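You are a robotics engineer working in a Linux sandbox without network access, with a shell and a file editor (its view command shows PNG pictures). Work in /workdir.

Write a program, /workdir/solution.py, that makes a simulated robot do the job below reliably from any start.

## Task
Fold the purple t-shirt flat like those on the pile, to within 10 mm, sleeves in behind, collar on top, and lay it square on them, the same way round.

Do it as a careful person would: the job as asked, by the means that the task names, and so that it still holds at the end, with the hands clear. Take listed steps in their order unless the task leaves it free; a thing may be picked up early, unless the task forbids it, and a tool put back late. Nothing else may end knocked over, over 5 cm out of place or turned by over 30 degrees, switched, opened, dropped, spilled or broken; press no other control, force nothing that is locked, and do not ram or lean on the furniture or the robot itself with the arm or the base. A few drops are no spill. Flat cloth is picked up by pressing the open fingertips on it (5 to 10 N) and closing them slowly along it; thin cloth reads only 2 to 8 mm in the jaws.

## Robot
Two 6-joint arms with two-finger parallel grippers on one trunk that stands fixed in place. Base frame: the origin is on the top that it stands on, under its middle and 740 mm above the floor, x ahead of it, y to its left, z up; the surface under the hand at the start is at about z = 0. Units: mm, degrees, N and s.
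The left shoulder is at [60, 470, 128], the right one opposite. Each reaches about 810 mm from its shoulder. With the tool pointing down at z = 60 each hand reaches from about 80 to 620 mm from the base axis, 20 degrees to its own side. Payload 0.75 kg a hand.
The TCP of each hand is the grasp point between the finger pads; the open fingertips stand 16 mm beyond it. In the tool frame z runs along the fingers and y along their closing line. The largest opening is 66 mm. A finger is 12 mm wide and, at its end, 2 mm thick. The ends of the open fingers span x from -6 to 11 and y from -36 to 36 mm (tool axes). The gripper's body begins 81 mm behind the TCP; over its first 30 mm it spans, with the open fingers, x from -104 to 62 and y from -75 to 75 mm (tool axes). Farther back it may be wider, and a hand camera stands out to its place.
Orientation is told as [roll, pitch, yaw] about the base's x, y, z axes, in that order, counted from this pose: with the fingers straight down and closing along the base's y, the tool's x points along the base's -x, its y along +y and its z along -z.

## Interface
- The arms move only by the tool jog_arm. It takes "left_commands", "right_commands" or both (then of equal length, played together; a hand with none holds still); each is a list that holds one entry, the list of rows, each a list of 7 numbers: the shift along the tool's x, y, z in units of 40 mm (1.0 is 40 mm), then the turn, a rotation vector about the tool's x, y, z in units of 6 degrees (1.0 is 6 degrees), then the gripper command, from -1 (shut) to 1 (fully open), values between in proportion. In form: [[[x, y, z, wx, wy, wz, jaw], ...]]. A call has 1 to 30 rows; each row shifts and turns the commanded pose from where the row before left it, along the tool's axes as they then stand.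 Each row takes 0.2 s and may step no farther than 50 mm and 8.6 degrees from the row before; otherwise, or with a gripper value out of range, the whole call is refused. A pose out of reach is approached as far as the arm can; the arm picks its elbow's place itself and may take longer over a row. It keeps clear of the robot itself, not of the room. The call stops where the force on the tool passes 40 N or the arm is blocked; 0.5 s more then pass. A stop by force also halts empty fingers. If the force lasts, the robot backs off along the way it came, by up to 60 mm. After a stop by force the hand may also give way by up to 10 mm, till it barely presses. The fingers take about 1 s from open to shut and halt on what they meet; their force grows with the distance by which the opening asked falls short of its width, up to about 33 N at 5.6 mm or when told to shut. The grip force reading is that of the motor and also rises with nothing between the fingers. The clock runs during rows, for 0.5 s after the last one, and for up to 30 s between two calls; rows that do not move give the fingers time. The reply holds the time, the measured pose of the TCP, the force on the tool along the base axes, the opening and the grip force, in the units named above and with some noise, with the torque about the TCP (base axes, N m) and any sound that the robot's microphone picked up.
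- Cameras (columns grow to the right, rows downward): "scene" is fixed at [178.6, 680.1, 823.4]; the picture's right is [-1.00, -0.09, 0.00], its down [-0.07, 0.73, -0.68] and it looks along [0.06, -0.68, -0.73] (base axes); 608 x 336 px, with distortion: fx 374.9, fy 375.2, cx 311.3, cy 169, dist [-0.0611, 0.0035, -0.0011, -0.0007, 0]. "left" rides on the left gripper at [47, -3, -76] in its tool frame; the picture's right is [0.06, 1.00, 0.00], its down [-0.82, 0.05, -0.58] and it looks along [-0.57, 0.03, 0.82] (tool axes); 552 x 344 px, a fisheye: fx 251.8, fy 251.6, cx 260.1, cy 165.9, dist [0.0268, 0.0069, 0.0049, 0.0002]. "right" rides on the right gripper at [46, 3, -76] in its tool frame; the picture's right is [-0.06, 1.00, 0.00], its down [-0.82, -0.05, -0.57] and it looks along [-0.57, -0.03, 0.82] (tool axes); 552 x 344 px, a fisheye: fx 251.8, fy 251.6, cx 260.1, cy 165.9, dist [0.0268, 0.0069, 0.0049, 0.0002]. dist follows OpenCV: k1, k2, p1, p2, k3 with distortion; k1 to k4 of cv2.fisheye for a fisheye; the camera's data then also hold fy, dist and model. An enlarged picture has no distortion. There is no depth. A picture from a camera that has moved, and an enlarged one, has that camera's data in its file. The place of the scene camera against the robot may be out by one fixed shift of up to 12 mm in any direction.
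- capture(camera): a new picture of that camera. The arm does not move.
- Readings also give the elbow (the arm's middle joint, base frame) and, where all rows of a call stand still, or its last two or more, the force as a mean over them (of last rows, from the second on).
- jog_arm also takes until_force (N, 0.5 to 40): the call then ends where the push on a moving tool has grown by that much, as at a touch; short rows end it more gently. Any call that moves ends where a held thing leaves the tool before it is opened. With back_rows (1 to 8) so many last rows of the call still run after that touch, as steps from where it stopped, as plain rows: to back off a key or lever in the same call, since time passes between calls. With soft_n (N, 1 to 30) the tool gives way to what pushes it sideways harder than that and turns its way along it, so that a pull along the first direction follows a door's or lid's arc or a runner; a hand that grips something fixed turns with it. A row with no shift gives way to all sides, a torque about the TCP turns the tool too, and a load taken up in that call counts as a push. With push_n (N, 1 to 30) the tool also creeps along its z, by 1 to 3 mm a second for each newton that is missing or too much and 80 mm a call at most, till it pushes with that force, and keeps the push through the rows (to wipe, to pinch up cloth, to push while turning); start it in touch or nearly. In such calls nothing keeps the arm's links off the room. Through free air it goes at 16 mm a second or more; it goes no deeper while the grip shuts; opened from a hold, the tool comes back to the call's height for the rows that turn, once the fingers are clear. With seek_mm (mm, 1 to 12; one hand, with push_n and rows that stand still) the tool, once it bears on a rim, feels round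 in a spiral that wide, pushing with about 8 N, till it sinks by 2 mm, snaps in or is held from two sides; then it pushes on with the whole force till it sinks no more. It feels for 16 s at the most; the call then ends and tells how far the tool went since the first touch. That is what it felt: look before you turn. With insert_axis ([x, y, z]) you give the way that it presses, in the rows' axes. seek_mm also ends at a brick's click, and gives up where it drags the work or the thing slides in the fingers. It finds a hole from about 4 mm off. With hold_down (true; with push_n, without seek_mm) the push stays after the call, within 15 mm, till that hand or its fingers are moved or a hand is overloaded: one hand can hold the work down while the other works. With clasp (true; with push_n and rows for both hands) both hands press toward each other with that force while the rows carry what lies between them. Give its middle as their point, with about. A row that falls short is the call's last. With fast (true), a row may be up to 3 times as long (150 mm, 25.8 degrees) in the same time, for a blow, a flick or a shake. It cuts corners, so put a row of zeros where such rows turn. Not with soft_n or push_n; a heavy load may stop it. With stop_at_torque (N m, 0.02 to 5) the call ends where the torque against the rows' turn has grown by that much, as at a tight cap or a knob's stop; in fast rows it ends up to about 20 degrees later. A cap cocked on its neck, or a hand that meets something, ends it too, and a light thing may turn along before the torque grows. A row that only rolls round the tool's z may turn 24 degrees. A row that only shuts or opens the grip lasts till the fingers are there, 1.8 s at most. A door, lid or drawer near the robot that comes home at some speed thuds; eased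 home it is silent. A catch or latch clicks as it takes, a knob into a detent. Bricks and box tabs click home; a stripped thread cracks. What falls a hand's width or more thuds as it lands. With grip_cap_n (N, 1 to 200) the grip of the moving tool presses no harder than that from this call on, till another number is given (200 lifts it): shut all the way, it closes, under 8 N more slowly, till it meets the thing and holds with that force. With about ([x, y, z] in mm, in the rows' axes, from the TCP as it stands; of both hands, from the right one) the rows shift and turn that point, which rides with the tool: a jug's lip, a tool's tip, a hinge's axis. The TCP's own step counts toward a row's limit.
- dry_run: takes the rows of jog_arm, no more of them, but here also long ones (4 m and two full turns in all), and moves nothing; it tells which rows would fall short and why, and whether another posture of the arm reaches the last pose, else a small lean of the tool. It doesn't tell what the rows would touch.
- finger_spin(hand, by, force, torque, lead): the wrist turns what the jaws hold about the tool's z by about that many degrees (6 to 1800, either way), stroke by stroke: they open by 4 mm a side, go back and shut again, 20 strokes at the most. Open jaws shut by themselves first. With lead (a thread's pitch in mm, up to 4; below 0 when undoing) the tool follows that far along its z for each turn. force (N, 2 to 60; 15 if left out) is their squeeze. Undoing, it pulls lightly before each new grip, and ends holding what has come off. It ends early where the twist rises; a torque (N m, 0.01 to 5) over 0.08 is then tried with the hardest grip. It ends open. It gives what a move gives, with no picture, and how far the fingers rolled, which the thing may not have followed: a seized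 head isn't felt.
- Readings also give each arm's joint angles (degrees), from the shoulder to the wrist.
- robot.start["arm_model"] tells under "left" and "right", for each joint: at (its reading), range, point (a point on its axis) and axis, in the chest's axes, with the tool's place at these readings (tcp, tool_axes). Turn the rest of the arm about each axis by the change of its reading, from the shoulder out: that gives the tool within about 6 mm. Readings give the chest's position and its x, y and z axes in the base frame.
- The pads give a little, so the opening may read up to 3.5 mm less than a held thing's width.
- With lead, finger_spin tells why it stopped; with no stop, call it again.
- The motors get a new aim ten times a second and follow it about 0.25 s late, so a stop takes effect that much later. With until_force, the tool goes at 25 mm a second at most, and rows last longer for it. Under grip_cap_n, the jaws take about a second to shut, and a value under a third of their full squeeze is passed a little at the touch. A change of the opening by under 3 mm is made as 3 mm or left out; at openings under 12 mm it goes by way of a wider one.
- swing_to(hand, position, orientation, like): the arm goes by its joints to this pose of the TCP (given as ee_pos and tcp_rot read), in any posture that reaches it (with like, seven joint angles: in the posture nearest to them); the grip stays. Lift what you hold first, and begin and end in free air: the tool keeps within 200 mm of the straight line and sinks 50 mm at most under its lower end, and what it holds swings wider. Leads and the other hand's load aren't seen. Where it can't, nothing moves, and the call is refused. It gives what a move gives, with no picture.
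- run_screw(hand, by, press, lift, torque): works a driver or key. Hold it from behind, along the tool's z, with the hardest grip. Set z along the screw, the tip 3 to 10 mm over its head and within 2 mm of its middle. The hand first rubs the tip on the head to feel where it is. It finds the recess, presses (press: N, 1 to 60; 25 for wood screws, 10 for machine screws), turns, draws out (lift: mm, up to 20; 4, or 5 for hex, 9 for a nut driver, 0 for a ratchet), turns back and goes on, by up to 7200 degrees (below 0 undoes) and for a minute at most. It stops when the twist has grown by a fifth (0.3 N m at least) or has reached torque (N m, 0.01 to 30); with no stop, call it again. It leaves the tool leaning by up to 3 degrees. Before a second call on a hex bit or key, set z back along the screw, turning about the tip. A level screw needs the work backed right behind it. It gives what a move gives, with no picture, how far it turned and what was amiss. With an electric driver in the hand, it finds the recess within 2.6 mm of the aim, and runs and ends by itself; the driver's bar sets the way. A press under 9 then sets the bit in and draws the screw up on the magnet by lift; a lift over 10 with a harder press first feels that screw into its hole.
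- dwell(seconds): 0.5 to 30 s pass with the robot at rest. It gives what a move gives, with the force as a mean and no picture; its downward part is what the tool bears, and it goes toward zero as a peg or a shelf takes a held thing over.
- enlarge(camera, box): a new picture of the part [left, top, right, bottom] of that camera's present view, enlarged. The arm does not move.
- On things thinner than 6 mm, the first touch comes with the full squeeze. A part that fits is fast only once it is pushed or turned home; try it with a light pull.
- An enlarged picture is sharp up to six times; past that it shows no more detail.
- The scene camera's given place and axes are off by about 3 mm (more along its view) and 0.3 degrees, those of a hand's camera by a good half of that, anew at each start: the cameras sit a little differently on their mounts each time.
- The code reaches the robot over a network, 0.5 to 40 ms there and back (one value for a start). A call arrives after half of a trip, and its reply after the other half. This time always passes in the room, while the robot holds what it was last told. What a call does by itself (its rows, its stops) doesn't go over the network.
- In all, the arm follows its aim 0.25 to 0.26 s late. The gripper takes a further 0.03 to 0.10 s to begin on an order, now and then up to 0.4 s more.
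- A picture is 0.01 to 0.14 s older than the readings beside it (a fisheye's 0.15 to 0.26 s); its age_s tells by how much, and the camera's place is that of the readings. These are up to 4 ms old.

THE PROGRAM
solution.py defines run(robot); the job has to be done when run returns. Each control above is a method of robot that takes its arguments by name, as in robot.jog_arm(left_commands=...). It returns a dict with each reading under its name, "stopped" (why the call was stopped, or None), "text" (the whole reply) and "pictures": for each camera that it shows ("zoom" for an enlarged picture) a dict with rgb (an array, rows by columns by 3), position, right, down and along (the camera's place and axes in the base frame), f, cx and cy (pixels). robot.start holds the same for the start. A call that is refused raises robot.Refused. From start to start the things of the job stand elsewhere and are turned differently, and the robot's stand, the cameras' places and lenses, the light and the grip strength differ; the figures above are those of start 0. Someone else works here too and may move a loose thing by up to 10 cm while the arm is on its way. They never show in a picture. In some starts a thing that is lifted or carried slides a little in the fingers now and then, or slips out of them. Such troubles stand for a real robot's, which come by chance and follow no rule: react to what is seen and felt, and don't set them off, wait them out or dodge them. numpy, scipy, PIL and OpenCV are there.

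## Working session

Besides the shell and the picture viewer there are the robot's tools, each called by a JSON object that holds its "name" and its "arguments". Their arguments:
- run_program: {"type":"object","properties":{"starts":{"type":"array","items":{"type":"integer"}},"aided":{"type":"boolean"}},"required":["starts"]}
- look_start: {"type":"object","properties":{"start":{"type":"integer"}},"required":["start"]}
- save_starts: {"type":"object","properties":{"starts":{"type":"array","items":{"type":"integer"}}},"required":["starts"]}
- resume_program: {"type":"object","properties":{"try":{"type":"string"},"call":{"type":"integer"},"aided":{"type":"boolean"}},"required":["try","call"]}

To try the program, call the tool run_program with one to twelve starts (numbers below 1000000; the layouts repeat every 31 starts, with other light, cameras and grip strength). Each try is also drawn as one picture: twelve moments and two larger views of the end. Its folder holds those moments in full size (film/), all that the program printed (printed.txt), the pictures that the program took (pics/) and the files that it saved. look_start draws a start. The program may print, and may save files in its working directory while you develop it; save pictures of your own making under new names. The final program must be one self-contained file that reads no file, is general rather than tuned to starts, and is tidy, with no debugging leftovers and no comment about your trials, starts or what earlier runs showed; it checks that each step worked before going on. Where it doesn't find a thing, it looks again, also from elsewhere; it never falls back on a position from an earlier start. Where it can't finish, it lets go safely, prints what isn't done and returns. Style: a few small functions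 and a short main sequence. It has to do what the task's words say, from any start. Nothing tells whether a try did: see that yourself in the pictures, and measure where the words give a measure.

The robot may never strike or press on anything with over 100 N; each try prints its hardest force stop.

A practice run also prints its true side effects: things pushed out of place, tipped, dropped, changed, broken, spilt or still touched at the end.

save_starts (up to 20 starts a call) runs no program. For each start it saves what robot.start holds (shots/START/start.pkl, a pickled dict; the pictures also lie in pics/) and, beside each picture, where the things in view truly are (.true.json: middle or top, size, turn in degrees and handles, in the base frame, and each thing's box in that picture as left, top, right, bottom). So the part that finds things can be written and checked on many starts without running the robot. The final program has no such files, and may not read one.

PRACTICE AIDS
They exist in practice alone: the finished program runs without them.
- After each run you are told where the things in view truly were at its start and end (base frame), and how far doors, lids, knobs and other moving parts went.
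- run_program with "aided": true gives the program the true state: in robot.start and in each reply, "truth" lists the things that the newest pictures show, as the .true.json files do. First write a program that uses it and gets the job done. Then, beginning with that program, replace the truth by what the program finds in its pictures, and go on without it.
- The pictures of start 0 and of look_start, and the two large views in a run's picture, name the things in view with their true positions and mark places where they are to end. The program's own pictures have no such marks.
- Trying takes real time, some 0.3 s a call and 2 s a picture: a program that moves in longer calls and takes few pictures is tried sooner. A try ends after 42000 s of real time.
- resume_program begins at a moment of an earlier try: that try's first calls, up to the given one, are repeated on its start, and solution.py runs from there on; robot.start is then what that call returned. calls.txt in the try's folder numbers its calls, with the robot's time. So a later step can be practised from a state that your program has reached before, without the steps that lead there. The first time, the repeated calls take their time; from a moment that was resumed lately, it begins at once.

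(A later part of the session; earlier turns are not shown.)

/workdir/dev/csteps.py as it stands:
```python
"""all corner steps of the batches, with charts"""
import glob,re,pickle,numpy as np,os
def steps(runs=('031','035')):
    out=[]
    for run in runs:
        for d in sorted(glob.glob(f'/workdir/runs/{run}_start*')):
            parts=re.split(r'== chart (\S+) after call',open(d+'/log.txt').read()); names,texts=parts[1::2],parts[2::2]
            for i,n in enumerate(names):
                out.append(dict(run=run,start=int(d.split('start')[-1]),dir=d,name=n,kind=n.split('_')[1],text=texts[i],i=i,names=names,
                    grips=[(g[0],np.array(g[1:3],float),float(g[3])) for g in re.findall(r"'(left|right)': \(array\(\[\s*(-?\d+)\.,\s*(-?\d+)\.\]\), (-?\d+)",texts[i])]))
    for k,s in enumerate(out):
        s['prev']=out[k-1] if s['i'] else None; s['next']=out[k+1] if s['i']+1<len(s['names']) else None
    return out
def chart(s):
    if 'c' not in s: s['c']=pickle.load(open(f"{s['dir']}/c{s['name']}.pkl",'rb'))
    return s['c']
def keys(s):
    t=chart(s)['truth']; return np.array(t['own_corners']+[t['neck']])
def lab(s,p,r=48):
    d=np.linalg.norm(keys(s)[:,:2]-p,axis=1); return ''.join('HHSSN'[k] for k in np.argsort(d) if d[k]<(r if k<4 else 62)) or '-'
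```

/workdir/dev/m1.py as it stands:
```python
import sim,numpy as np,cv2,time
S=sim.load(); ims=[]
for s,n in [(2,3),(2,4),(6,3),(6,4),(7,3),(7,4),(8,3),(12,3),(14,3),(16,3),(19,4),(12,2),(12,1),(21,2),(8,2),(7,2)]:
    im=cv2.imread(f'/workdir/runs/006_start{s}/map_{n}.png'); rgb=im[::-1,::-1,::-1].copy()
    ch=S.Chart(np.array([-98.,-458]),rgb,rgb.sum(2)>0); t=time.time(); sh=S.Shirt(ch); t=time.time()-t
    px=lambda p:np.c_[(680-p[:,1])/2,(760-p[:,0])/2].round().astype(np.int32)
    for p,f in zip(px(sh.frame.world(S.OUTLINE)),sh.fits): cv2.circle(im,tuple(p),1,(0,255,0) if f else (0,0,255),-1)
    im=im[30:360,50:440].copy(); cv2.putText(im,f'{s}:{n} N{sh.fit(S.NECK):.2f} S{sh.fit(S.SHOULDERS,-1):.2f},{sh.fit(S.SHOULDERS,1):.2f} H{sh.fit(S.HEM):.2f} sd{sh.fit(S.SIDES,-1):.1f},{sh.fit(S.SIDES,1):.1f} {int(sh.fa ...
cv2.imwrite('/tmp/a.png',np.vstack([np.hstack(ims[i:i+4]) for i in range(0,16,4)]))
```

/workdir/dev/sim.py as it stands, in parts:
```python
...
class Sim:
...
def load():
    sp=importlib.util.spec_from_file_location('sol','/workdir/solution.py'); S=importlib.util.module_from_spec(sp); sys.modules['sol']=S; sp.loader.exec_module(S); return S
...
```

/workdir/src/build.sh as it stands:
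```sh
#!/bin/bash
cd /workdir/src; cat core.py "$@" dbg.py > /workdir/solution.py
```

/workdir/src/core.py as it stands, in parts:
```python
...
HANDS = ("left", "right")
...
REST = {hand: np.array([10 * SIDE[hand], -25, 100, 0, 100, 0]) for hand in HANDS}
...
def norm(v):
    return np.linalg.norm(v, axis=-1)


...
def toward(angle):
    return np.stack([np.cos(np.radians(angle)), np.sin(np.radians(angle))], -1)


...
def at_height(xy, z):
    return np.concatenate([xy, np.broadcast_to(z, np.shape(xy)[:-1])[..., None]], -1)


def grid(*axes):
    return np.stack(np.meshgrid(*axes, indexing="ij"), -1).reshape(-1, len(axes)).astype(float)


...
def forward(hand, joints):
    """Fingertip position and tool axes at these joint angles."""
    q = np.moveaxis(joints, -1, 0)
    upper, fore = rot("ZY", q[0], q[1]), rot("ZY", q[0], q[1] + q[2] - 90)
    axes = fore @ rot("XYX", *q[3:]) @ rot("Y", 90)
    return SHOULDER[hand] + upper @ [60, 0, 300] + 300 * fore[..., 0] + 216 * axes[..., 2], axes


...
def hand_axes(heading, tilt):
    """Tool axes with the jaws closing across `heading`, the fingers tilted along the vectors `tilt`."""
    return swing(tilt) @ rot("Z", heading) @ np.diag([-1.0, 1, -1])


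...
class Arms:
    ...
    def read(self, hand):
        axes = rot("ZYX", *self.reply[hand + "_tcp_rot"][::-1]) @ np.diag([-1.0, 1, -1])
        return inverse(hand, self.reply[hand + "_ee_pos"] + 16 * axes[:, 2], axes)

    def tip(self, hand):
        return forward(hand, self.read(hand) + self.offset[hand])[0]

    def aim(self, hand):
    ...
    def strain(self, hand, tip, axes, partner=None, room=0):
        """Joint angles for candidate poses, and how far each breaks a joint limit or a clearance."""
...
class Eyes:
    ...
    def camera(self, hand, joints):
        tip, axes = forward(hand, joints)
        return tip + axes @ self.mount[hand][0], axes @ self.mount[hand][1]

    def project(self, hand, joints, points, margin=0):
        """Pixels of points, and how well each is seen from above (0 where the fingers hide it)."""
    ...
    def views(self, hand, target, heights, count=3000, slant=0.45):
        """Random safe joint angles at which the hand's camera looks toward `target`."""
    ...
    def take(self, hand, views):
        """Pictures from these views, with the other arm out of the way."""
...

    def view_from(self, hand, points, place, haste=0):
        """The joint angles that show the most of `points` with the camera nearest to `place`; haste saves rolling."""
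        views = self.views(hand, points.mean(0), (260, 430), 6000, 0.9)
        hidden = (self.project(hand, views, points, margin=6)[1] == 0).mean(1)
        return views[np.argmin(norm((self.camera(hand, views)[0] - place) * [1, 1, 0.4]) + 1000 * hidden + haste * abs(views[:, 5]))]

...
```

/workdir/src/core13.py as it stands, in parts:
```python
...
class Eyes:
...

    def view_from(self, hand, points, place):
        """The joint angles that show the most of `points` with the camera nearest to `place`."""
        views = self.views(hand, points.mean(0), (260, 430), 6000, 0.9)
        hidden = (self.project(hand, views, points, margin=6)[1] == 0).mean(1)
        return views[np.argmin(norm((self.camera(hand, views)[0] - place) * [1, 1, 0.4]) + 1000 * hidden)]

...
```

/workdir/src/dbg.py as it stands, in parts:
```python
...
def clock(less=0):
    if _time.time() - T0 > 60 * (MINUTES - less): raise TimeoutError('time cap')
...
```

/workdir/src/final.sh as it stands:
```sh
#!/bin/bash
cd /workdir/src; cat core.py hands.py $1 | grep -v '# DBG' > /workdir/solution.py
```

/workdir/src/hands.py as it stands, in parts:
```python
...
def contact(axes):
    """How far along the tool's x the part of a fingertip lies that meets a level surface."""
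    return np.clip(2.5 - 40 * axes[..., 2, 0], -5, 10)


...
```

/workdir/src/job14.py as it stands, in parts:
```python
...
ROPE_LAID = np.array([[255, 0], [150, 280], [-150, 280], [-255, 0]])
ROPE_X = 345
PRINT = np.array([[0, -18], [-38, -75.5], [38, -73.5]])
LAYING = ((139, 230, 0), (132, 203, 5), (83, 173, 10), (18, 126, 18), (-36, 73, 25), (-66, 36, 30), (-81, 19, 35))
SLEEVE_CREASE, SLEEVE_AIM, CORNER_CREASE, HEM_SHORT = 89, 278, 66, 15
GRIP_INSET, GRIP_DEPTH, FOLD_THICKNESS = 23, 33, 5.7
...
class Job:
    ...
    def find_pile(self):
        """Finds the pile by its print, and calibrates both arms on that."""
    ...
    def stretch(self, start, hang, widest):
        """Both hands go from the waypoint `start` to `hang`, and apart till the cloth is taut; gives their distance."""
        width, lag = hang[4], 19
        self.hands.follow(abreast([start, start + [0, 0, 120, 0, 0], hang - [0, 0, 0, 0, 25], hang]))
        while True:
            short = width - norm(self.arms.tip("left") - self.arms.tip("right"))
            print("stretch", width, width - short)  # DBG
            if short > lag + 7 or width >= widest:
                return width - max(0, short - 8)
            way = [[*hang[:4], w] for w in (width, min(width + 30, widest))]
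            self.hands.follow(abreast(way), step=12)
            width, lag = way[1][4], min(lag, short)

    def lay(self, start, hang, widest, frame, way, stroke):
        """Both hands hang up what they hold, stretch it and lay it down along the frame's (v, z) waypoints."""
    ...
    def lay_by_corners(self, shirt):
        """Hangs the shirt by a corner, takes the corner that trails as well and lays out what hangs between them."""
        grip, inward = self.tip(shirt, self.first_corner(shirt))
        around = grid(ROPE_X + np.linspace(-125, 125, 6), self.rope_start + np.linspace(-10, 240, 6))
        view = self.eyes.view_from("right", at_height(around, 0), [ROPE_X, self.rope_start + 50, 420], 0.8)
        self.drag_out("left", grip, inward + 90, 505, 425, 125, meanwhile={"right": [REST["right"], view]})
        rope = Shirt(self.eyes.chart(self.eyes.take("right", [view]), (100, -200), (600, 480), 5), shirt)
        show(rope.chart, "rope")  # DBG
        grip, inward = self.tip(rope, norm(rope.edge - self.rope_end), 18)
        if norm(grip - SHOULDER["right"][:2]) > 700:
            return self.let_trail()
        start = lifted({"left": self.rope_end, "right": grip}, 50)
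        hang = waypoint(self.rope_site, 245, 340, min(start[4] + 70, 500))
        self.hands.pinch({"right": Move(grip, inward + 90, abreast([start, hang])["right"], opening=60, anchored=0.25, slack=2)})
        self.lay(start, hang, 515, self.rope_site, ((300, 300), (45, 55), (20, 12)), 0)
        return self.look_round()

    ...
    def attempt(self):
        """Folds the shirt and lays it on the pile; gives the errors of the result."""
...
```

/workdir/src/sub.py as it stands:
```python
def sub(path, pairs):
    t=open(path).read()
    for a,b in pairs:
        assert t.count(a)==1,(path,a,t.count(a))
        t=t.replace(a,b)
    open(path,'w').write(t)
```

```bash
cd /workdir/src; cat > /tmp/e.py <<'E'
import sys; sys.path.insert(0,'/workdir/src')
from sub import sub
sub('core.py',[
('''    def tip(self, hand):
        return forward(hand, self.read(hand) + self.offset[hand])[0]
''','''    def tip(self, hand, aside=0):
        tip, axes = forward(hand, self.read(hand) + self.offset[hand])
        return tip + aside * axes[:, 0]
'''),
])
sub('job14.py',[
("width, lag = hang[4], 19","width, lag = hang[4], 4"),
('''short = width - norm(self.arms.tip("left") - self.arms.tip("right"))''','''short = width - norm(np.subtract(*(self.arms.tip(h, self.hands.contact[h]) for h in HANDS)))'''),
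("if short > lag + 7 or width >= widest:","if short > lag + 4.5 or width > widest - 12:"),
("min(start[4] + 70, 500)","min(start[4] + 85, 505)"),
("self.lay(start, hang, 515,","self.lay(start, hang, min(start[4] + 150, 515),"),
])
E
python3 /tmp/e.py && ./build.sh hands.py job14.py m1.py && cd ../dev && for n in 0; do python3 sim.py $n; tail -n 2 /tmp/m_start$n/log.txt | cut -c1-200; done; sed -n 47,100p /tmp/m_start0/log.txt | cut -c1-170
cat > t33.py <<'E'
import sim,numpy as np
S=sim.load(); m=sim.Sim(0,S); j=S.Job(m); j.arms.pile=m.pile; j.arms.pile_top=62
for rs in(-20,-20,-20,-20,-20,33,33):
    around=S.at_height(S.grid(345+np.linspace(-125,125,6),rs+np.linspace(-10,240,6)),0)
    q=j.eyes.view_from('right',around,[345,rs+50,420],.8)
    print(q.round(),S.forward('right',q)[0].round(),j.eyes.camera('right',q)[0].round(),(j.eyes.project('right',q,around)[1]==0).sum())
E
python3 t33.py
```

```text
{'left': array([ 0. ,  0. ,  0. ,  1.1, -1.8, -3.7]), 'right': array([ 0. ,  0. ,  0. , -3.9,  2.5,  3.3])}
TimeoutError: done
END Sun Jan  3 20:09:46 2027
== chart 02_loosen after call 62 {'centre': [145.0, 159.0, 30.0], 'top_z': 78.0, 'own_corners': [[108.0, 162.0, 2.0], [103.0, 220.0, 2.0], [94.0, 180.0, 23.0], [178.0, 16
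shirt 2 [ -6.1 335. ] angle -18 shear -4 area 24324.0 neck 0.77 sh 1.00 0.42 hem 0.00 sides 0.00 0.00 all 0.22 sleeves 0.41 0.00 False
touch 30 {'left': (array([339., 118.]), 184, array([345., 405., 125.,   0.,   0.,   0.,   0.]), array([-13., -10., 118.,   0.,  72.,  73.]))}
#63 touch<pinch<carry<drag_out t=108.1 dt=5.9 real=0 | l p=[325, 117, 51] F=[0, -1, 0] gap=60.0 
#64 touch<pinch<carry<drag_out t=109.2 dt=1.1 real=0 | l p=[325, 117, 19] F=[0, -1, 0] gap=60.0 
lag {'left': array([ 0., -0., -0.])}
#65 pinch<carry<drag_out<lay_by_corners t=111.3 dt=2.1 real=0 | l p=[333, 118, 10] F=[0, -1, 0] gap=8 
   snap pinch left 66
   out {'left': array([ 0., -0.])}
#67 carry<drag_out<lay_by_corners t=117.8 dt=6.5 real=0 | l p=[334, 142, 386] F=[0, -1, 0] gap=8 | r p=[426, -298, 310] F=[0, -1, 0] gap=66.0 
#68 carry<drag_out<lay_by_corners t=121.1 dt=3.3 real=0 | l p=[338, 400, 142] F=[0, -1, 0] gap=8 | r p=[324, 79, 313] F=[0, -1, 0] gap=66.0 
   off {'left': [-0.0, 0.0, 1.0]}
#69 take<lay_by_corners<unfold<attempt t=122.2 dt=1.1 real=0 | l p=[338, 400, 142] F=[0, -1, 0] gap=8 | r p=[324, 79, 313] F=[0, -1, 0] gap=66.0 
== chart 03_rope after call 70 {'centre': [145.0, 159.0, 30.0], 'top_z': 78.0, 'own_corners': [[108.0, 162.0, 2.0], [103.0, 220.0, 2.0], [94.0, 180.0, 23.0], [178.0, 168.
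touch 38 {'right': (array([339., 113.]), 180, array([200., -34., 340.,   1.,   0.,   0.]), array([ 74.,  16.,  44.,  -3., 102., -18.]))}
#71 touch<pinch<lay_by_corners<unfold t=128.1 dt=5.9 real=0 | r p=[326, 128, 61] F=[0, -1, 0] gap=60.0 
#72 touch<pinch<lay_by_corners<unfold t=129.2 dt=1.1 real=0 | r p=[327, 127, 29] F=[0, -1, 0] gap=60.0 
lag {'right': array([-0.,  0.,  0.])}
#73 pinch<lay_by_corners<unfold<attempt t=131.3 dt=2.1 real=0 | r p=[335, 127, 16] F=[0, -1, 0] gap=8 
   snap pinch right 74
   out {'right': array([ 0., -0.])}
#75 follow<stretch<lay t=134.2 dt=2.9 real=0 | l p=[192, 345, 356] F=[0, -1, 0] gap=8 | r p=[186, -18, 365] F=[0, -1, 0] gap=8 
   off {'left': [-1.0, 2.0, -0.0], 'right': [-1.0, -0.0, 4.0]}
stretch 377.5309688182973 380.16678027255756
#76 follow<stretch<lay t=135.1 dt=0.9 real=0 | l p=[192, 359, 356] F=[0, -1, 0] gap=8 | r p=[189, -37, 368] F=[0, -1, 0] gap=8 
   off {'left': [-1.0, 2.0, -0.0], 'right': [-1.0, -5.0, 5.0]}
stretch 407.5309688182973 414.23717394040136
#77 follow<stretch<lay t=136.0 dt=0.9 real=0 | l p=[192, 374, 356] F=[0, -1, 0] gap=8 | r p=[187, -45, 362] F=[0, -1, 0] gap=8 
   off {'left': [-1.0, 2.0, -0.0], 'right': [-1.0, -0.0, 3.0]}
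stretch 437.5309688182973 439.2591511262094
   snap hang scene 78
#79 follow<lay<lay_by_corners t=138.9 dt=2.9 real=0 | l p=[423, 370, 29] F=[0, -1, 0] gap=8 | r p=[425, -37, 35] F=[0, -1, 0] gap=8 
   off {'left': [4.0, -0.0, 1.0], 'right': [4.0, 2.0, 6.0]}
   snap laid scene 80
   snap held left 81
   snap held right 82
#83 rise<release<lay<lay_by_corners t=140.8 dt=1.9 real=0 | l p=[436, 369, 154] F=[0, -1, 0] gap=30.0 | r p=[437, -39, 162] F=[0, -1, 0] gap=30.0 
#84 take<cover<look<look_round t=144.3 dt=3.5 real=0 | l p=[313, 346, 486] F=[0, -1, 0] gap=66.0 | r p=[302, -499, 305] F=[0, -1, 0] gap=30.0 
#86 take<cover<look<look_round t=146.6 dt=2.3 real=0 | l p=[264, 72, 352] F=[0, -1, 0] gap=66.0 
#88 take<cover<look<look_round t=148.5 dt=1.9 real=0 | l p=[318, 186, 345] F=[0, -1, 0] gap=66.0 
== chart 04_corners after call 89 {'centre': [145.0, 159.0, 30.0], 'top_z': 78.0, 'own_corners': [[108.0, 162.0, 2.0], [103.0, 220.0, 2.0], [94.0, 180.0, 23.0], [178.0, 1
shirt 3 [621.3 246.6] angle -151 shear 1 area 82192.0 neck 1.00 sh 1.00 1.00 hem 0.00 sides 0.11 0.08 all 0.57 sleeves 1.00 1.00 False
touch 47 {'left': (array([245., 224.]), -153, array([588., 242., 432., -42.,   0.,  -0.]), array([-19.,  15.,  46., -14.,  63.,  86.])), 'right': (array([394., -67.]), -1
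#90 touch<pinch<take<lay_by_shoulders t=153.8 dt=5.3 real=0 | l p=[221, 215, 51] F=[0, -1, 0] gap=42.0 | r p=[370, -59, 52] F=[0, -1, 0] gap=42.0 
#91 touch<pinch<take<lay_by_shoulders t=154.9 dt=1.1 real=0 | l p=[222, 215, 19] F=[0, -1, 0] gap=42.0 | r p=[370, -60, 20] F=[0, -1, 0] gap=42.0 
lag {'left': array([ 0. , -0.1, -0.1]), 'right': array([-0.,  0., -0.])}
#92 pinch<take<lay_by_shoulders<unfold t=157.0 dt=2.1 real=0 | l p=[240, 224, 12] F=[0, -1, 0] gap=8 | r p=[389, -50, 10] F=[0, -1, 0] gap=8 
   snap pinch left 93
   snap pinch right 94
   out {'left': array([-0.,  0.]), 'right': array([0., 0.])}
#95 follow<stretch<lay t=161.1 dt=4.1 real=0 | l p=[565, 248, 447] F=[0, -1, 0] gap=8 | r p=[480, -85, 462] F=[0, -1, 0] gap=8 
   off {'left': [-5.0, 3.0, 10.0], 'right': [-5.0, -6.0, 12.0]}
stretch 335.0 343.7226026520661
#96 follow<stretch<lay t=162.2 dt=1.1 real=0 | l p=[571, 262, 443] F=[0, -1, 0] gap=8 | r p=[478, -91, 456] F=[0, -1, 0] gap=8 
[ 44.  30.  50.  46. 113.  42.] [272. -63. 263.] [ 298. -103.  354.] 1
[ 73.  10.  83. -62.  55. -90.] [369. -12. 307.] [313. -48. 385.] 2
[ 64.  26.  48. -41.  83. -98.] [426. -44. 300.] [389. -63. 394.] 1
[ 41.  12.  71.  45. 106.  27.] [ 247. -112.  292.] [ 264. -167.  378.] 0
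[ 52.  23.  58.  50.  55. 124.] [332.  92. 332.] [341.  30. 414.] 3
[ 61.  24.  53.  41.  54. 118.] [266. 128. 343.] [264.  68. 426.] 0
[ 56.  32.  43.  43.  61. 116.] [308. 130. 326.] [308.  71. 411.] 2
```

```bash
cd /workdir/dev; cat > t33.py <<'E'
import sim,numpy as np
from csteps import steps
S=sim.load(); m=sim.Sim(0,S); j=S.Job(m); j.arms.pile=m.pile; j.arms.pile_top=62
G=np.array([s['grips'][0][1] for s in steps() if s['kind']=='rope' and s['grips']])
P=S.at_height((G[:,None]+S.grid((-28,28),(-28,28))).reshape(-1,2),5)
R=[]
for x,y,z,h,t in S.grid((300,320,340),(-80,-50,-20,10),(220,250,280,310),(70,80,90),(0,6,12,18)):
    q,c=j.arms.strain('right',np.array([x,y,z]),S.hand_axes(h,t*S.toward(h))[None])
    if c[0]==0 and q[0,2]>38:
        ql=j.eyes.project('right',q[0],P)[1]; R.append(((ql==0).mean().round(3),(ql.mean()*1e3).round(2),x,y,z,h,t,q[0].round()))
for r in sorted(R,key=lambda r:r[0]*10-r[1])[:10]: print(*r)
E
python3 t33.py
```

```text
0.017 2.0 320.0 -20.0 250.0 80.0 12.0 [ 58.  28.  43.   4.  98. -21.]
0.041 2.24 320.0 10.0 220.0 80.0 12.0 [ 60.  34.  39.   4.  96. -19.]
0.028 2.06 340.0 -20.0 220.0 90.0 12.0 [ 55.  30.  46.   7.  94. -34.]
0.023 2.0 320.0 -20.0 250.0 90.0 12.0 [ 57.  29.  41.   7.  99. -31.]
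0.024 2.0 320.0 -20.0 250.0 70.0 12.0 [ 59.  27.  44.   2.  96. -10.]
0.023 1.99 340.0 -20.0 220.0 90.0 18.0 [ 54.  24.  56.  11.  85. -36.]
0.048 2.22 320.0 10.0 220.0 70.0 12.0 [61. 33. 41.  2. 94. -9.]
0.023 1.96 300.0 -20.0 250.0 70.0 12.0 [61. 24. 50.  2. 94. -9.]
0.046 2.19 300.0 10.0 220.0 80.0 12.0 [ 62.  30.  45.   4.  93. -17.]
0.049 2.2 300.0 10.0 220.0 90.0 12.0 [ 61.  31.  44.   6.  95. -28.]
```

```bash
cd /workdir/src; cat > /tmp/e.py <<'E'
import sys; sys.path.insert(0,'/workdir/src')
from sub import sub
sub('core.py',[
('''    def view_from(self, hand, points, place, haste=0):
        """The joint angles that show the most of `points` with the camera nearest to `place`; haste saves rolling."""''',
'''    def view_from(self, hand, points, place):
        """The joint angles that show the most of `points` with the camera nearest to `place`."""'''),
(" + haste * abs(views[:, 5]))]",")]"),
])
sub('job14.py',[
('''        around = grid(ROPE_X + np.linspace(-125, 125, 6), self.rope_start + np.linspace(-10, 240, 6))
        view = self.eyes.view_from("right", at_height(around, 0), [ROPE_X, self.rope_start + 50, 420], 0.8)
''',''),
('[REST["right"], view]','[REST["right"], ROPE_VIEW]'),
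('self.eyes.take("right", [view]), (100','self.eyes.take("right", [ROPE_VIEW]), (100'),
("ROPE_X = 345\n","ROPE_X, ROPE_VIEW = 345, np.array([57, 26, 45, 4, 98, -21])\n"),
])
E
python3 /tmp/e.py && ./build.sh hands.py job14.py m1.py && cd ../dev && for n in 0 17 10; do python3 sim.py $n; tail -n 2 /tmp/m_start$n/log.txt | cut -c1-200; grep -c unreach /tmp/m_start$n/log.txt; done; sed -n 50,72p /tmp/m_start0/log.txt | cut -c1-170; cd ../src; ./final.sh job14.py; python3 -m pyflakes ../solution.py; grep -n "snap\|SPY\|show(\|peek\|_pickle\|clock\|save(" ../solution.py; wc ../solution.py
```

```text
{'left': array([ 0. ,  0. ,  0. ,  1.1, -1.8, -3.7]), 'right': array([ 0. ,  0. ,  0. , -3.9,  2.5,  3.3])}
TimeoutError: done
END Sun Jan  3 20:10:39 2027
0
{'left': array([ 0. ,  0. ,  0. ,  2.8, -2.7,  0.5]), 'right': array([ 0. ,  0. ,  0. , -1.1, -2.3, -0.9])}
TimeoutError: done
END Sun Jan  3 20:10:53 2027
0
{'left': array([ 0. ,  0. ,  0. ,  3.6, -2.3,  2.6]), 'right': array([ 0. ,  0. ,  0. , -2.8,  0.1, -2.9])}
TimeoutError: done
END Sun Jan  3 20:11:07 2027
0
#63 touch<pinch<carry<drag_out t=108.1 dt=5.9 real=0 | l p=[325, 117, 51] F=[0, -1, 0] gap=60.0 
#64 touch<pinch<carry<drag_out t=109.2 dt=1.1 real=0 | l p=[325, 117, 19] F=[0, -1, 0] gap=60.0 
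lag {'left': array([ 0., -0., -0.])}
#65 pinch<carry<drag_out<lay_by_corners t=111.3 dt=2.1 real=0 | l p=[333, 118, 10] F=[0, -1, 0] gap=8 
   snap pinch left 66
   out {'left': array([ 0., -0.])}
#67 carry<drag_out<lay_by_corners t=117.8 dt=6.5 real=0 | l p=[335, 152, 376] F=[0, -1, 0] gap=8 | r p=[397, -345, 322] F=[0, -1, 0] gap=66.0 
#68 carry<drag_out<lay_by_corners t=120.7 dt=2.9 real=0 | l p=[338, 400, 142] F=[0, -1, 0] gap=8 | r p=[318, -23, 277] F=[0, -1, 0] gap=66.0 
   off {'left': [-0.0, 0.0, 1.0]}
#69 take<lay_by_corners<unfold<attempt t=121.8 dt=1.1 real=0 | l p=[338, 400, 142] F=[0, -1, 0] gap=8 | r p=[318, -23, 277] F=[0, -1, 0] gap=66.0 
== chart 03_rope after call 70 {'centre': [145.0, 159.0, 30.0], 'top_z': 78.0, 'own_corners': [[108.0, 162.0, 2.0], [103.0, 220.0, 2.0], [94.0, 180.0, 23.0], [178.0, 168.
touch 38 {'right': (array([340., 110.]), 183, array([200., -35., 340.,   1.,   0.,   0.]), array([ 74.,  16.,  45.,  -3., 102., -21.]))}
#71 touch<pinch<lay_by_corners<unfold t=123.9 dt=2.1 real=0 | r p=[327, 125, 61] F=[0, -1, 0] gap=60.0 
#72 touch<pinch<lay_by_corners<unfold t=125.0 dt=1.1 real=0 | r p=[328, 125, 29] F=[0, -1, 0] gap=60.0 
lag {'right': array([ 0. , -0. , -0.1])}
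#73 pinch<lay_by_corners<unfold<attempt t=127.1 dt=2.1 real=0 | r p=[336, 125, 16] F=[0, -1, 0] gap=8 
   snap pinch right 74
   out {'right': array([ 0., -0.])}
#75 follow<stretch<lay t=130.0 dt=2.9 real=0 | l p=[192, 346, 356] F=[0, -1, 0] gap=8 | r p=[185, -19, 365] F=[0, -1, 0] gap=8 
   off {'left': [-1.0, 2.0, -0.0], 'right': [-1.0, -0.0, 4.0]}
stretch 379.9586223137364 382.48228674505776
#76 follow<stretch<lay t=130.9 dt=0.9 real=0 | l p=[192, 360, 356] F=[0, -1, 0] gap=8 | r p=[188, -39, 368] F=[0, -1, 0] gap=8 
   off {'left': [-1.0, 2.0, -0.0], 'right': [-1.0, -5.0, 5.0]}
444:    """Evenly spaced points round a counter-clockwise polygon, and the bearings of its outward normals."""
 1254  7865 65705 ../solution.py
python3.13: No module named pyflakes
```

```bash
cd /workdir/src; sed -i 's/(100, -200), (600, 480), 5), shirt)/(100, -200), (600, 480), 5))/' job14.py; ./final.sh job14.py; python3 -c "import ast;ast.parse(open('/workdir/solution.py').read())"
```

```text
(no output)
```

{"name": "run_program", "arguments": {"starts": [5]}}

```text
start 5: the program ran to its end; ended at 40 s after 19 calls; force stops 0; side effects: none; picture: runs/036_start5/film.png
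truly, at the start (base frame, mm): purple choir t-shirt middle [136.0, -62.0, 30.0], its own corners (two of the hem, then the upper outer ends) [[169.0, -77.0, 2.0], [154.0, -133.0, 2.0], [177.0, -98.0, 23.0], [102.0, -58.0, 1.0]], the middle of its top edge [96.0, -122.0, 3.0], 21% lying open; folded purple t-shirt middle [136.0, 196.0, 52.0], turned 102.0 degrees; folded purple t-shirt middle [136.0, 192.0, 31.0], turned 104.0 degrees
truly, at the end (base frame, mm): purple choir t-shirt middle [136.0, -62.0, 30.0], its own corners (two of the hem, then the upper outer ends) [[169.0, -77.0, 2.0], [154.0, -133.0, 2.0], [177.0, -98.0, 23.0], [102.0, -58.0, 1.0]], the middle of its top edge [96.0, -122.0, 3.0], 21% lying open; folded purple t-shirt middle [136.0, 196.0, 52.0], turned 102.0 degrees; folded purple t-shirt middle [136.0, 192.0, 31.0], turned 104.0 degrees; folded purple t-shirt middle [129.0, 195.0, 10.0], turned 101.0 degrees
Looking for the pile again: no print is in view
Looking for the pile again: no print is in view
Looking for the pile again: no print is in view
Looking for the pile again: no print is in view
Not done for the shirt: folding it and laying it on the pile (no pile stands on the right, and only the left has room for folding)
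```

```bash
cd /workdir/src; cat > b4.py <<'E'


def job(robot):
    global MINUTES
    MINUTES = 195
    j = Job(robot)
    j.find_pile()
    while True:
        print("ATTEMPT", _time.ctime(), dict(GRIP_DEPTH=GRIP_DEPTH, GRIP_INSET=GRIP_INSET, CORNER_CREASE=CORNER_CREASE, HEM_SHORT=HEM_SHORT))
        errors = j.attempt()
        print("ERRORS", {k: round(float(v), 2) for k, v in errors.items()}, _time.ctime())
        clock(30)
E
./build.sh hands.py job14.py b4.py; cd ../dev; python3 sim.py 6; tail -n 2 /tmp/m_start6/log.txt
```

```text
{'left': array([ 0. ,  0. ,  0. ,  0.3, -1.3, -1. ]), 'right': array([ 0. ,  0. ,  0. , -1. ,  3.9,  1.1])}
TimeoutError: done
END Sun Jan  3 20:12:42 2027
```

{"name": "run_program", "arguments": {"starts": [6,7,8,9,15,16,23,30,17,4,10,21], "aided": true}}

```text
start 6: the program ran to its end; ended at 1304 s after 737 calls; force stops 0; side effects: none; picture: runs/037_start6/film.png
truly, at the start (base frame, mm): purple choir t-shirt middle [191.0, 147.0, 30.0], its own corners (two of the hem, then the upper outer ends) [[156.0, 157.0, 2.0], [163.0, 216.0, 2.0], [146.0, 177.0, 23.0], [225.0, 149.0, 1.0]], the middle of its top edge [222.0, 212.0, 3.0], 21% lying open; music book middle [557.0, -403.0, 24.0], turned -1.0 degrees; music book middle [558.0, -403.0, 8.0], turned -1.0 degrees; folded purple t-shirt middle [226.0, -258.0, 52.0], turned -105.0 degrees; folded purple t-shirt middle [224.0, -262.0, 31.0], turned -104.0 degrees; folded purple t-shirt middle [228.0, -267.0, 10.0], turned -107.0 degrees
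truly, at the end (base frame, mm): purple choir t-shirt middle [211.0, -259.0, 79.0], its own corners (two of the hem, then the upper outer ends) [[283.0, -258.0, 76.0], [263.0, -330.0, 74.0], [273.0, -241.0, 90.0], [212.0, -301.0, 81.0]], the middle of its top edge [326.0, -285.0, 64.0], 28% lying open; folded purple t-shirt middle [226.0, -258.0, 52.0], turned -105.0 degrees; folded purple t-shirt middle [224.0, -262.0, 31.0], turned -104.0 degrees; folded purple t-shirt middle [228.0, -267.0, 10.0], turned -107.0 degrees; stock box middle [630.0, 500.0, 28.0], turned -95.0 degrees

start 7: the program ran to its end; ended at 1212 s after 676 calls; force stops 0; side effects: none; picture: runs/037_start7/film.png
truly, at the start (base frame, mm): purple choir t-shirt middle [161.0, 160.0, 30.0], its own corners (two of the hem, then the upper outer ends) [[125.0, 160.0, 2.0], [115.0, 218.0, 2.0], [109.0, 177.0, 23.0], [194.0, 172.0, 1.0]], the middle of its top edge [173.0, 232.0, 3.0], 21% lying open; music book middle [557.0, -403.0, 24.0], turned -1.0 degrees; music book middle [558.0, -403.0, 8.0], turned -1.0 degrees; folded purple t-shirt middle [138.0, -198.0, 52.0], turned -105.0 degrees; folded purple t-shirt middle [136.0, -203.0, 31.0], turned -103.0 degrees; folded purple t-shirt middle [140.0, -208.0, 10.0], turned -106.0 degrees; stock box middle [630.0, 500.0, 28.0], turned -95.0 degrees
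truly, at the end (base frame, mm): purple choir t-shirt middle [122.0, -190.0, 78.0], its own corners (two of the hem, then the upper outer ends) [[181.0, -220.0, 70.0], [174.0, -246.0, 64.0], [147.0, -174.0, 88.0], [150.0, -238.0, 79.0]], the middle of its top edge [241.0, -234.0, 64.0], 29% lying open; folded purple t-shirt middle [138.0, -198.0, 52.0], turned -105.0 degrees; folded purple t-shirt middle [136.0, -203.0, 31.0], turned -103.0 degrees; folded purple t-shirt middle [140.0, -208.0, 10.0], turned -106.0 degrees; stock box middle [630.0, 500.0, 28.0], turned -95.0 degrees

start 8: the program ran to its end; ended at 1372 s after 785 calls; force stops 0; side effects: none; picture: runs/037_start8/film.png
truly, at the start (base frame, mm): purple choir t-shirt middle [203.0, 141.0, 30.0], its own corners (two of the hem, then the upper outer ends) [[167.0, 148.0, 2.0], [169.0, 207.0, 2.0], [155.0, 168.0, 23.0], [237.0, 146.0, 1.0]], the middle of its top edge [229.0, 209.0, 3.0], 21% lying open; music book middle [557.0, -403.0, 24.0], turned -1.0 degrees; music book middle [558.0, -403.0, 8.0], turned -1.0 degrees; folded purple t-shirt middle [174.0, -224.0, 52.0], turned -108.0 degrees; folded purple t-shirt middle [171.0, -225.0, 31.0], turned -107.0 degrees; folded purple t-shirt middle [175.0, -231.0, 10.0], turned -110.0 degrees
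truly, at the end (base frame, mm): purple choir t-shirt middle [172.0, -222.0, 79.0], its own corners (two of the hem, then the upper outer ends) [[247.0, -262.0, 75.0], [227.0, -274.0, 65.0], [219.0, -197.0, 86.0], [162.0, -270.0, 85.0]], the middle of its top edge [288.0, -254.0, 54.0], 27% lying open; folded purple t-shirt middle [174.0, -224.0, 52.0], turned -108.0 degrees; folded purple t-shirt middle [171.0, -225.0, 31.0], turned -107.0 degrees; folded purple t-shirt middle [175.0, -231.0, 10.0], turned -110.0 degrees; stock box middle [630.0, 500.0, 28.0], turned -95.0 degrees

start 9: the program ran to its end; ended at 1314 s after 751 calls; force stops 0; side effects: none; picture: runs/037_start9/film.png
truly, at the start (base frame, mm): purple choir t-shirt middle [184.0, 132.0, 30.0], its own corners (two of the hem, then the upper outer ends) [[151.0, 149.0, 2.0], [169.0, 205.0, 2.0], [145.0, 171.0, 23.0], [218.0, 127.0, 1.0]], the middle of its top edge [226.0, 190.0, 3.0], 21% lying open; music book middle [557.0, -453.0, 24.0], turned -1.0 degrees; music book middle [558.0, -453.0, 8.0], turned -1.0 degrees; folded purple t-shirt middle [185.0, -191.0, 52.0], turned -74.0 degrees; folded purple t-shirt middle [184.0, -191.0, 31.0], turned -73.0 degrees; folded purple t-shirt middle [192.0, -192.0, 10.0], turned -75.0 degrees
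truly, at the end (base frame, mm): purple choir t-shirt middle [187.0, -200.0, 77.0], its own corners (two of the hem, then the upper outer ends) [[262.0, -146.0, 66.0], [274.0, -195.0, 76.0], [238.0, -195.0, 81.0], [213.0, -221.0, 71.0]], the middle of its top edge [304.0, -177.0, 58.0], 29% lying open; folded purple t-shirt middle [185.0, -191.0, 52.0], turned -74.0 degrees; folded purple t-shirt middle [184.0, -191.0, 31.0], turned -73.0 degrees; folded purple t-shirt middle [192.0, -192.0, 10.0], turned -75.0 degrees; stock box middle [630.0, 450.0, 28.0], turned -95.0 degrees

start 15: the program ran to its end; ended at 1476 s after 805 calls; force stops 0; side effects: none; picture: runs/037_start15/film.png
truly, at the start (base frame, mm): purple choir t-shirt middle [181.0, 104.0, 30.0], its own corners (two of the hem, then the upper outer ends) [[144.0, 111.0, 2.0], [146.0, 170.0, 2.0], [132.0, 130.0, 23.0], [214.0, 109.0, 1.0]], the middle of its top edge [205.0, 172.0, 3.0], 21% lying open; folded purple t-shirt middle [185.0, -245.0, 52.0], turned -95.0 degrees; folded purple t-shirt middle [183.0, -248.0, 31.0], turned -94.0 degrees; folded purple t-shirt middle [189.0, -257.0, 10.0], turned -97.0 degrees; stock box middle [630.0, 400.0, 28.0], turned -95.0 degrees; pencil middle [645.0, 580.0, 3.0], turned -60.0 degrees
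truly, at the end (base frame, mm): purple choir t-shirt middle [375.0, 150.0, 10.0], its own corners (two of the hem, then the upper outer ends) [[270.0, 136.0, 2.0], [452.0, -7.0, 12.0], [242.0, -25.0, 4.0], [443.0, 410.0, 2.0]], the middle of its top edge [254.0, 231.0, 3.0], 53% lying open; folded purple t-shirt middle [185.0, -245.0, 52.0], turned -95.0 degrees; music book middle [557.0, -503.0, 24.0], turned -1.0 degrees; music book middle [558.0, -503.0, 8.0], turned -1.0 degrees; folded purple t-shirt middle [183.0, -248.0, 31.0], turned -94.0 degrees; folded purple t-shirt middle [189.0, -257.0, 10.0], turned -97.0 degrees

start 16: the program ran to its end; ended at 1470 s after 822 calls; force stops 1, the hardest at 43 N; side effects: none; picture: runs/037_start16/film.png
truly, at the start (base frame, mm): purple choir t-shirt middle [195.0, 156.0, 30.0], its own corners (two of the hem, then the upper outer ends) [[159.0, 153.0, 2.0], [146.0, 211.0, 2.0], [142.0, 169.0, 23.0], [227.0, 168.0, 1.0]], the middle of its top edge [203.0, 227.0, 3.0], 21% lying open; music book middle [557.0, -403.0, 24.0], turned -1.0 degrees; music book middle [558.0, -403.0, 8.0], turned -1.0 degrees; folded purple t-shirt middle [189.0, -184.0, 52.0], turned -71.0 degrees; folded purple t-shirt middle [188.0, -186.0, 31.0], turned -70.0 degrees; folded purple t-shirt middle [196.0, -187.0, 10.0], turned -73.0 degrees
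truly, at the end (base frame, mm): purple choir t-shirt middle [169.0, -190.0, 76.0], its own corners (two of the hem, then the upper outer ends) [[262.0, -107.0, 70.0], [260.0, -188.0, 77.0], [168.0, -150.0, 75.0], [209.0, -199.0, 75.0]], the middle of its top edge [277.0, -149.0, 66.0], 28% lying open; folded purple t-shirt middle [188.0, -185.0, 52.0], turned -71.0 degrees; folded purple t-shirt middle [188.0, -186.0, 31.0], turned -70.0 degrees; folded purple t-shirt middle [196.0, -187.0, 10.0], turned -73.0 degrees; stock box middle [630.0, 500.0, 28.0], turned -95.0 degrees

start 23: the program ran to its end; ended at 1353 s after 759 calls; force stops 0; side effects: none; picture: runs/037_start23/film.png
truly, at the start (base frame, mm): purple choir t-shirt middle [129.0, 115.0, 30.0], its own corners (two of the hem, then the upper outer ends) [[93.0, 123.0, 2.0], [96.0, 181.0, 2.0], [82.0, 143.0, 23.0], [163.0, 118.0, 1.0]], the middle of its top edge [156.0, 182.0, 3.0], 21% lying open; music book middle [557.0, -403.0, 24.0], turned -1.0 degrees; music book middle [558.0, -403.0, 8.0], turned -1.0 degrees; folded purple t-shirt middle [234.0, -123.0, 52.0], turned -94.0 degrees; stock box middle [630.0, 500.0, 28.0], turned -95.0 degrees; folded purple t-shirt middle [233.0, -125.0, 31.0], turned -93.0 degrees; folded purple t-shirt middle [239.0, -133.0, 10.0], turned -96.0 degrees
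truly, at the end (base frame, mm): purple choir t-shirt middle [350.0, 421.0, 16.0], its own corners (two of the hem, then the upper outer ends) [[348.0, 213.0, 2.0], [358.0, 378.0, 2.0], [317.0, 462.0, 11.0], [368.0, 238.0, 17.0]], the middle of its top edge [305.0, 482.0, 18.0], 27% lying open; music book middle [557.0, -403.0, 24.0], turned -1.0 degrees; music book middle [558.0, -403.0, 8.0], turned -1.0 degrees

start 30: the program ran to its end; ended at 1344 s after 756 calls; force stops 0; side effects: none; picture: runs/037_start30/film.png
truly, at the start (base frame, mm): purple choir t-shirt middle [198.0, 214.0, 30.0], its own corners (two of the hem, then the upper outer ends) [[170.0, 238.0, 2.0], [200.0, 288.0, 2.0], [169.0, 260.0, 23.0], [230.0, 201.0, 1.0]], the middle of its top edge [253.0, 261.0, 3.0], 21% lying open; music book middle [557.0, -353.0, 24.0], turned -1.0 degrees; music book middle [558.0, -353.0, 8.0], turned -1.0 degrees; folded purple t-shirt middle [129.0, -209.0, 52.0], turned -76.0 degrees; folded purple t-shirt middle [129.0, -207.0, 31.0], turned -75.0 degrees; folded purple t-shirt middle [136.0, -209.0, 10.0], turned -77.0 degrees
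truly, at the end (base frame, mm): purple choir t-shirt middle [368.0, 188.0, 9.0], its own corners (two of the hem, then the upper outer ends) [[291.0, 101.0, 5.0], [436.0, -78.0, 4.0], [203.0, 97.0, 1.0], [462.0, 361.0, 9.0]], the middle of its top edge [289.0, 330.0, 2.0], 54% lying open; music book middle [557.0, -353.0, 24.0], turned -1.0 degrees; folded purple t-shirt middle [129.0, -209.0, 52.0], turned -76.0 degrees; music book middle [558.0, -353.0, 8.0], turned -1.0 degrees; folded purple t-shirt middle [129.0, -207.0, 31.0], turned -75.0 degrees; stock box middle [630.0, 550.0, 28.0], turned -95.0 degrees; folded purple t-shirt middle [136.0, -209.0, 10.0], turned -77.0 degrees

start 17: the program ran to its end; ended at 1312 s after 738 calls; force stops 1, the hardest at 44 N; side effects: none; picture: runs/037_start17/film.png
truly, at the start (base frame, mm): purple choir t-shirt middle [106.0, 176.0, 30.0], its own corners (two of the hem, then the upper outer ends) [[75.0, 196.0, 2.0], [99.0, 250.0, 2.0], [72.0, 219.0, 23.0], [139.0, 168.0, 1.0]], the middle of its top edge [155.0, 230.0, 3.0], 20% lying open; music book middle [557.0, -353.0, 24.0], turned -1.0 degrees; music book middle [558.0, -353.0, 8.0], turned -1.0 degrees
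truly, at the end (base frame, mm): purple choir t-shirt middle [360.0, 234.0, 7.0], its own corners (two of the hem, then the upper outer ends) [[270.0, 202.0, 2.0], [437.0, -20.0, 4.0], [172.0, 104.0, 5.0], [450.0, 498.0, 8.0]], the middle of its top edge [248.0, 350.0, 2.0], 62% lying open; music book middle [557.0, -353.0, 24.0], turned -1.0 degrees; music book middle [558.0, -353.0, 8.0], turned -1.0 degrees

start 4: the program ran to its end; ended at 1527 s after 838 calls; force stops 1, the hardest at 40 N; side effects: none; picture: runs/037_start4/film.png
truly, at the start (base frame, mm): purple choir t-shirt middle [106.0, 150.0, 30.0], its own corners (two of the hem, then the upper outer ends) [[74.0, 168.0, 2.0], [94.0, 223.0, 2.0], [69.0, 190.0, 23.0], [139.0, 143.0, 1.0]], the middle of its top edge [151.0, 206.0, 3.0], 21% lying open; music book middle [557.0, -403.0, 24.0], turned -1.0 degrees; music book middle [558.0, -403.0, 8.0], turned -1.0 degrees; folded purple t-shirt middle [303.0, -111.0, 52.0], turned -89.0 degrees; folded purple t-shirt middle [304.0, -109.0, 31.0], turned -88.0 degrees; folded purple t-shirt middle [308.0, -117.0, 10.0], turned -90.0 degrees
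truly, at the end (base frame, mm): purple choir t-shirt middle [283.0, -108.0, 77.0], its own corners (two of the hem, then the upper outer ends) [[378.0, -52.0, 65.0], [356.0, -128.0, 66.0], [301.0, -62.0, 94.0], [306.0, -159.0, 73.0]], the middle of its top edge [400.0, -111.0, 64.0], 27% lying open; folded purple t-shirt middle [302.0, -111.0, 52.0], turned -89.0 degrees; folded purple t-shirt middle [304.0, -109.0, 31.0], turned -88.0 degrees; folded purple t-shirt middle [308.0, -117.0, 10.0], turned -90.0 degrees; music book middle [557.0, -403.0, 24.0], turned -1.0 degrees; music book middle [558.0, -403.0, 8.0], turned -1.0 degrees; stock box middle [630.0, 500.0, 28.0], turned -95.0 degrees

start 10: the program ran to its end; ended at 1306 s after 719 calls; force stops 0; side effects: none; picture: runs/037_start10/film.png
truly, at the start (base frame, mm): purple choir t-shirt middle [200.0, 218.0, 30.0], its own corners (two of the hem, then the upper outer ends) [[165.0, 231.0, 2.0], [177.0, 289.0, 2.0], [157.0, 252.0, 23.0], [234.0, 217.0, 1.0]], the middle of its top edge [235.0, 281.0, 3.0], 21% lying open; music book middle [557.0, -403.0, 24.0], turned -1.0 degrees; music book middle [558.0, -403.0, 8.0], turned -1.0 degrees; folded purple t-shirt middle [231.0, -272.0, 52.0], turned -115.0 degrees; folded purple t-shirt middle [228.0, -268.0, 31.0], turned -114.0 degrees; folded purple t-shirt middle [231.0, -275.0, 10.0], turned -117.0 degrees
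truly, at the end (base frame, mm): purple choir t-shirt middle [217.0, -264.0, 79.0], its own corners (two of the hem, then the upper outer ends) [[331.0, -254.0, 73.0], [268.0, -292.0, 68.0], [249.0, -253.0, 82.0], [215.0, -319.0, 82.0]], the middle of its top edge [323.0, -317.0, 64.0], 28% lying open; folded purple t-shirt middle [231.0, -272.0, 52.0], turned -115.0 degrees; folded purple t-shirt middle [228.0, -268.0, 31.0], turned -114.0 degrees; folded purple t-shirt middle [231.0, -275.0, 10.0], turned -117.0 degrees; stock box middle [630.0, 500.0, 28.0], turned -95.0 degrees

start 21: the program ran to its end; ended at 1399 s after 781 calls; force stops 0; side effects: none; picture: runs/037_start21/film.png
truly, at the start (base frame, mm): purple choir t-shirt middle [146.0, 87.0, 30.0], its own corners (two of the hem, then the upper outer ends) [[109.0, 84.0, 2.0], [95.0, 141.0, 2.0], [92.0, 99.0, 23.0], [177.0, 101.0, 1.0]], the middle of its top edge [151.0, 159.0, 3.0], 21% lying open; music book middle [507.0, -453.0, 24.0], turned -1.0 degrees; music book middle [508.0, -453.0, 8.0], turned -1.0 degrees; folded purple t-shirt middle [75.0, -206.0, 52.0], turned -86.0 degrees; stock box middle [580.0, 450.0, 28.0], turned -95.0 degrees
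truly, at the end (base frame, mm): purple choir t-shirt middle [50.0, -203.0, 79.0], its own corners (two of the hem, then the upper outer ends) [[120.0, -155.0, 67.0], [126.0, -278.0, 69.0], [111.0, -202.0, 64.0], [75.0, -236.0, 71.0]], the middle of its top edge [168.0, -162.0, 66.0], 30% lying open; folded purple t-shirt middle [75.0, -206.0, 52.0], turned -86.0 degrees; folded purple t-shirt middle [75.0, -203.0, 31.0], turned -85.0 degrees; folded purple t-shirt middle [82.0, -210.0, 10.0], turned -88.0 degrees; stock box middle [580.0, 450.0, 28.0], turned -95.0 degrees; pencil middle [595.0, 630.0, 3.0], turned -60.0 degrees
```

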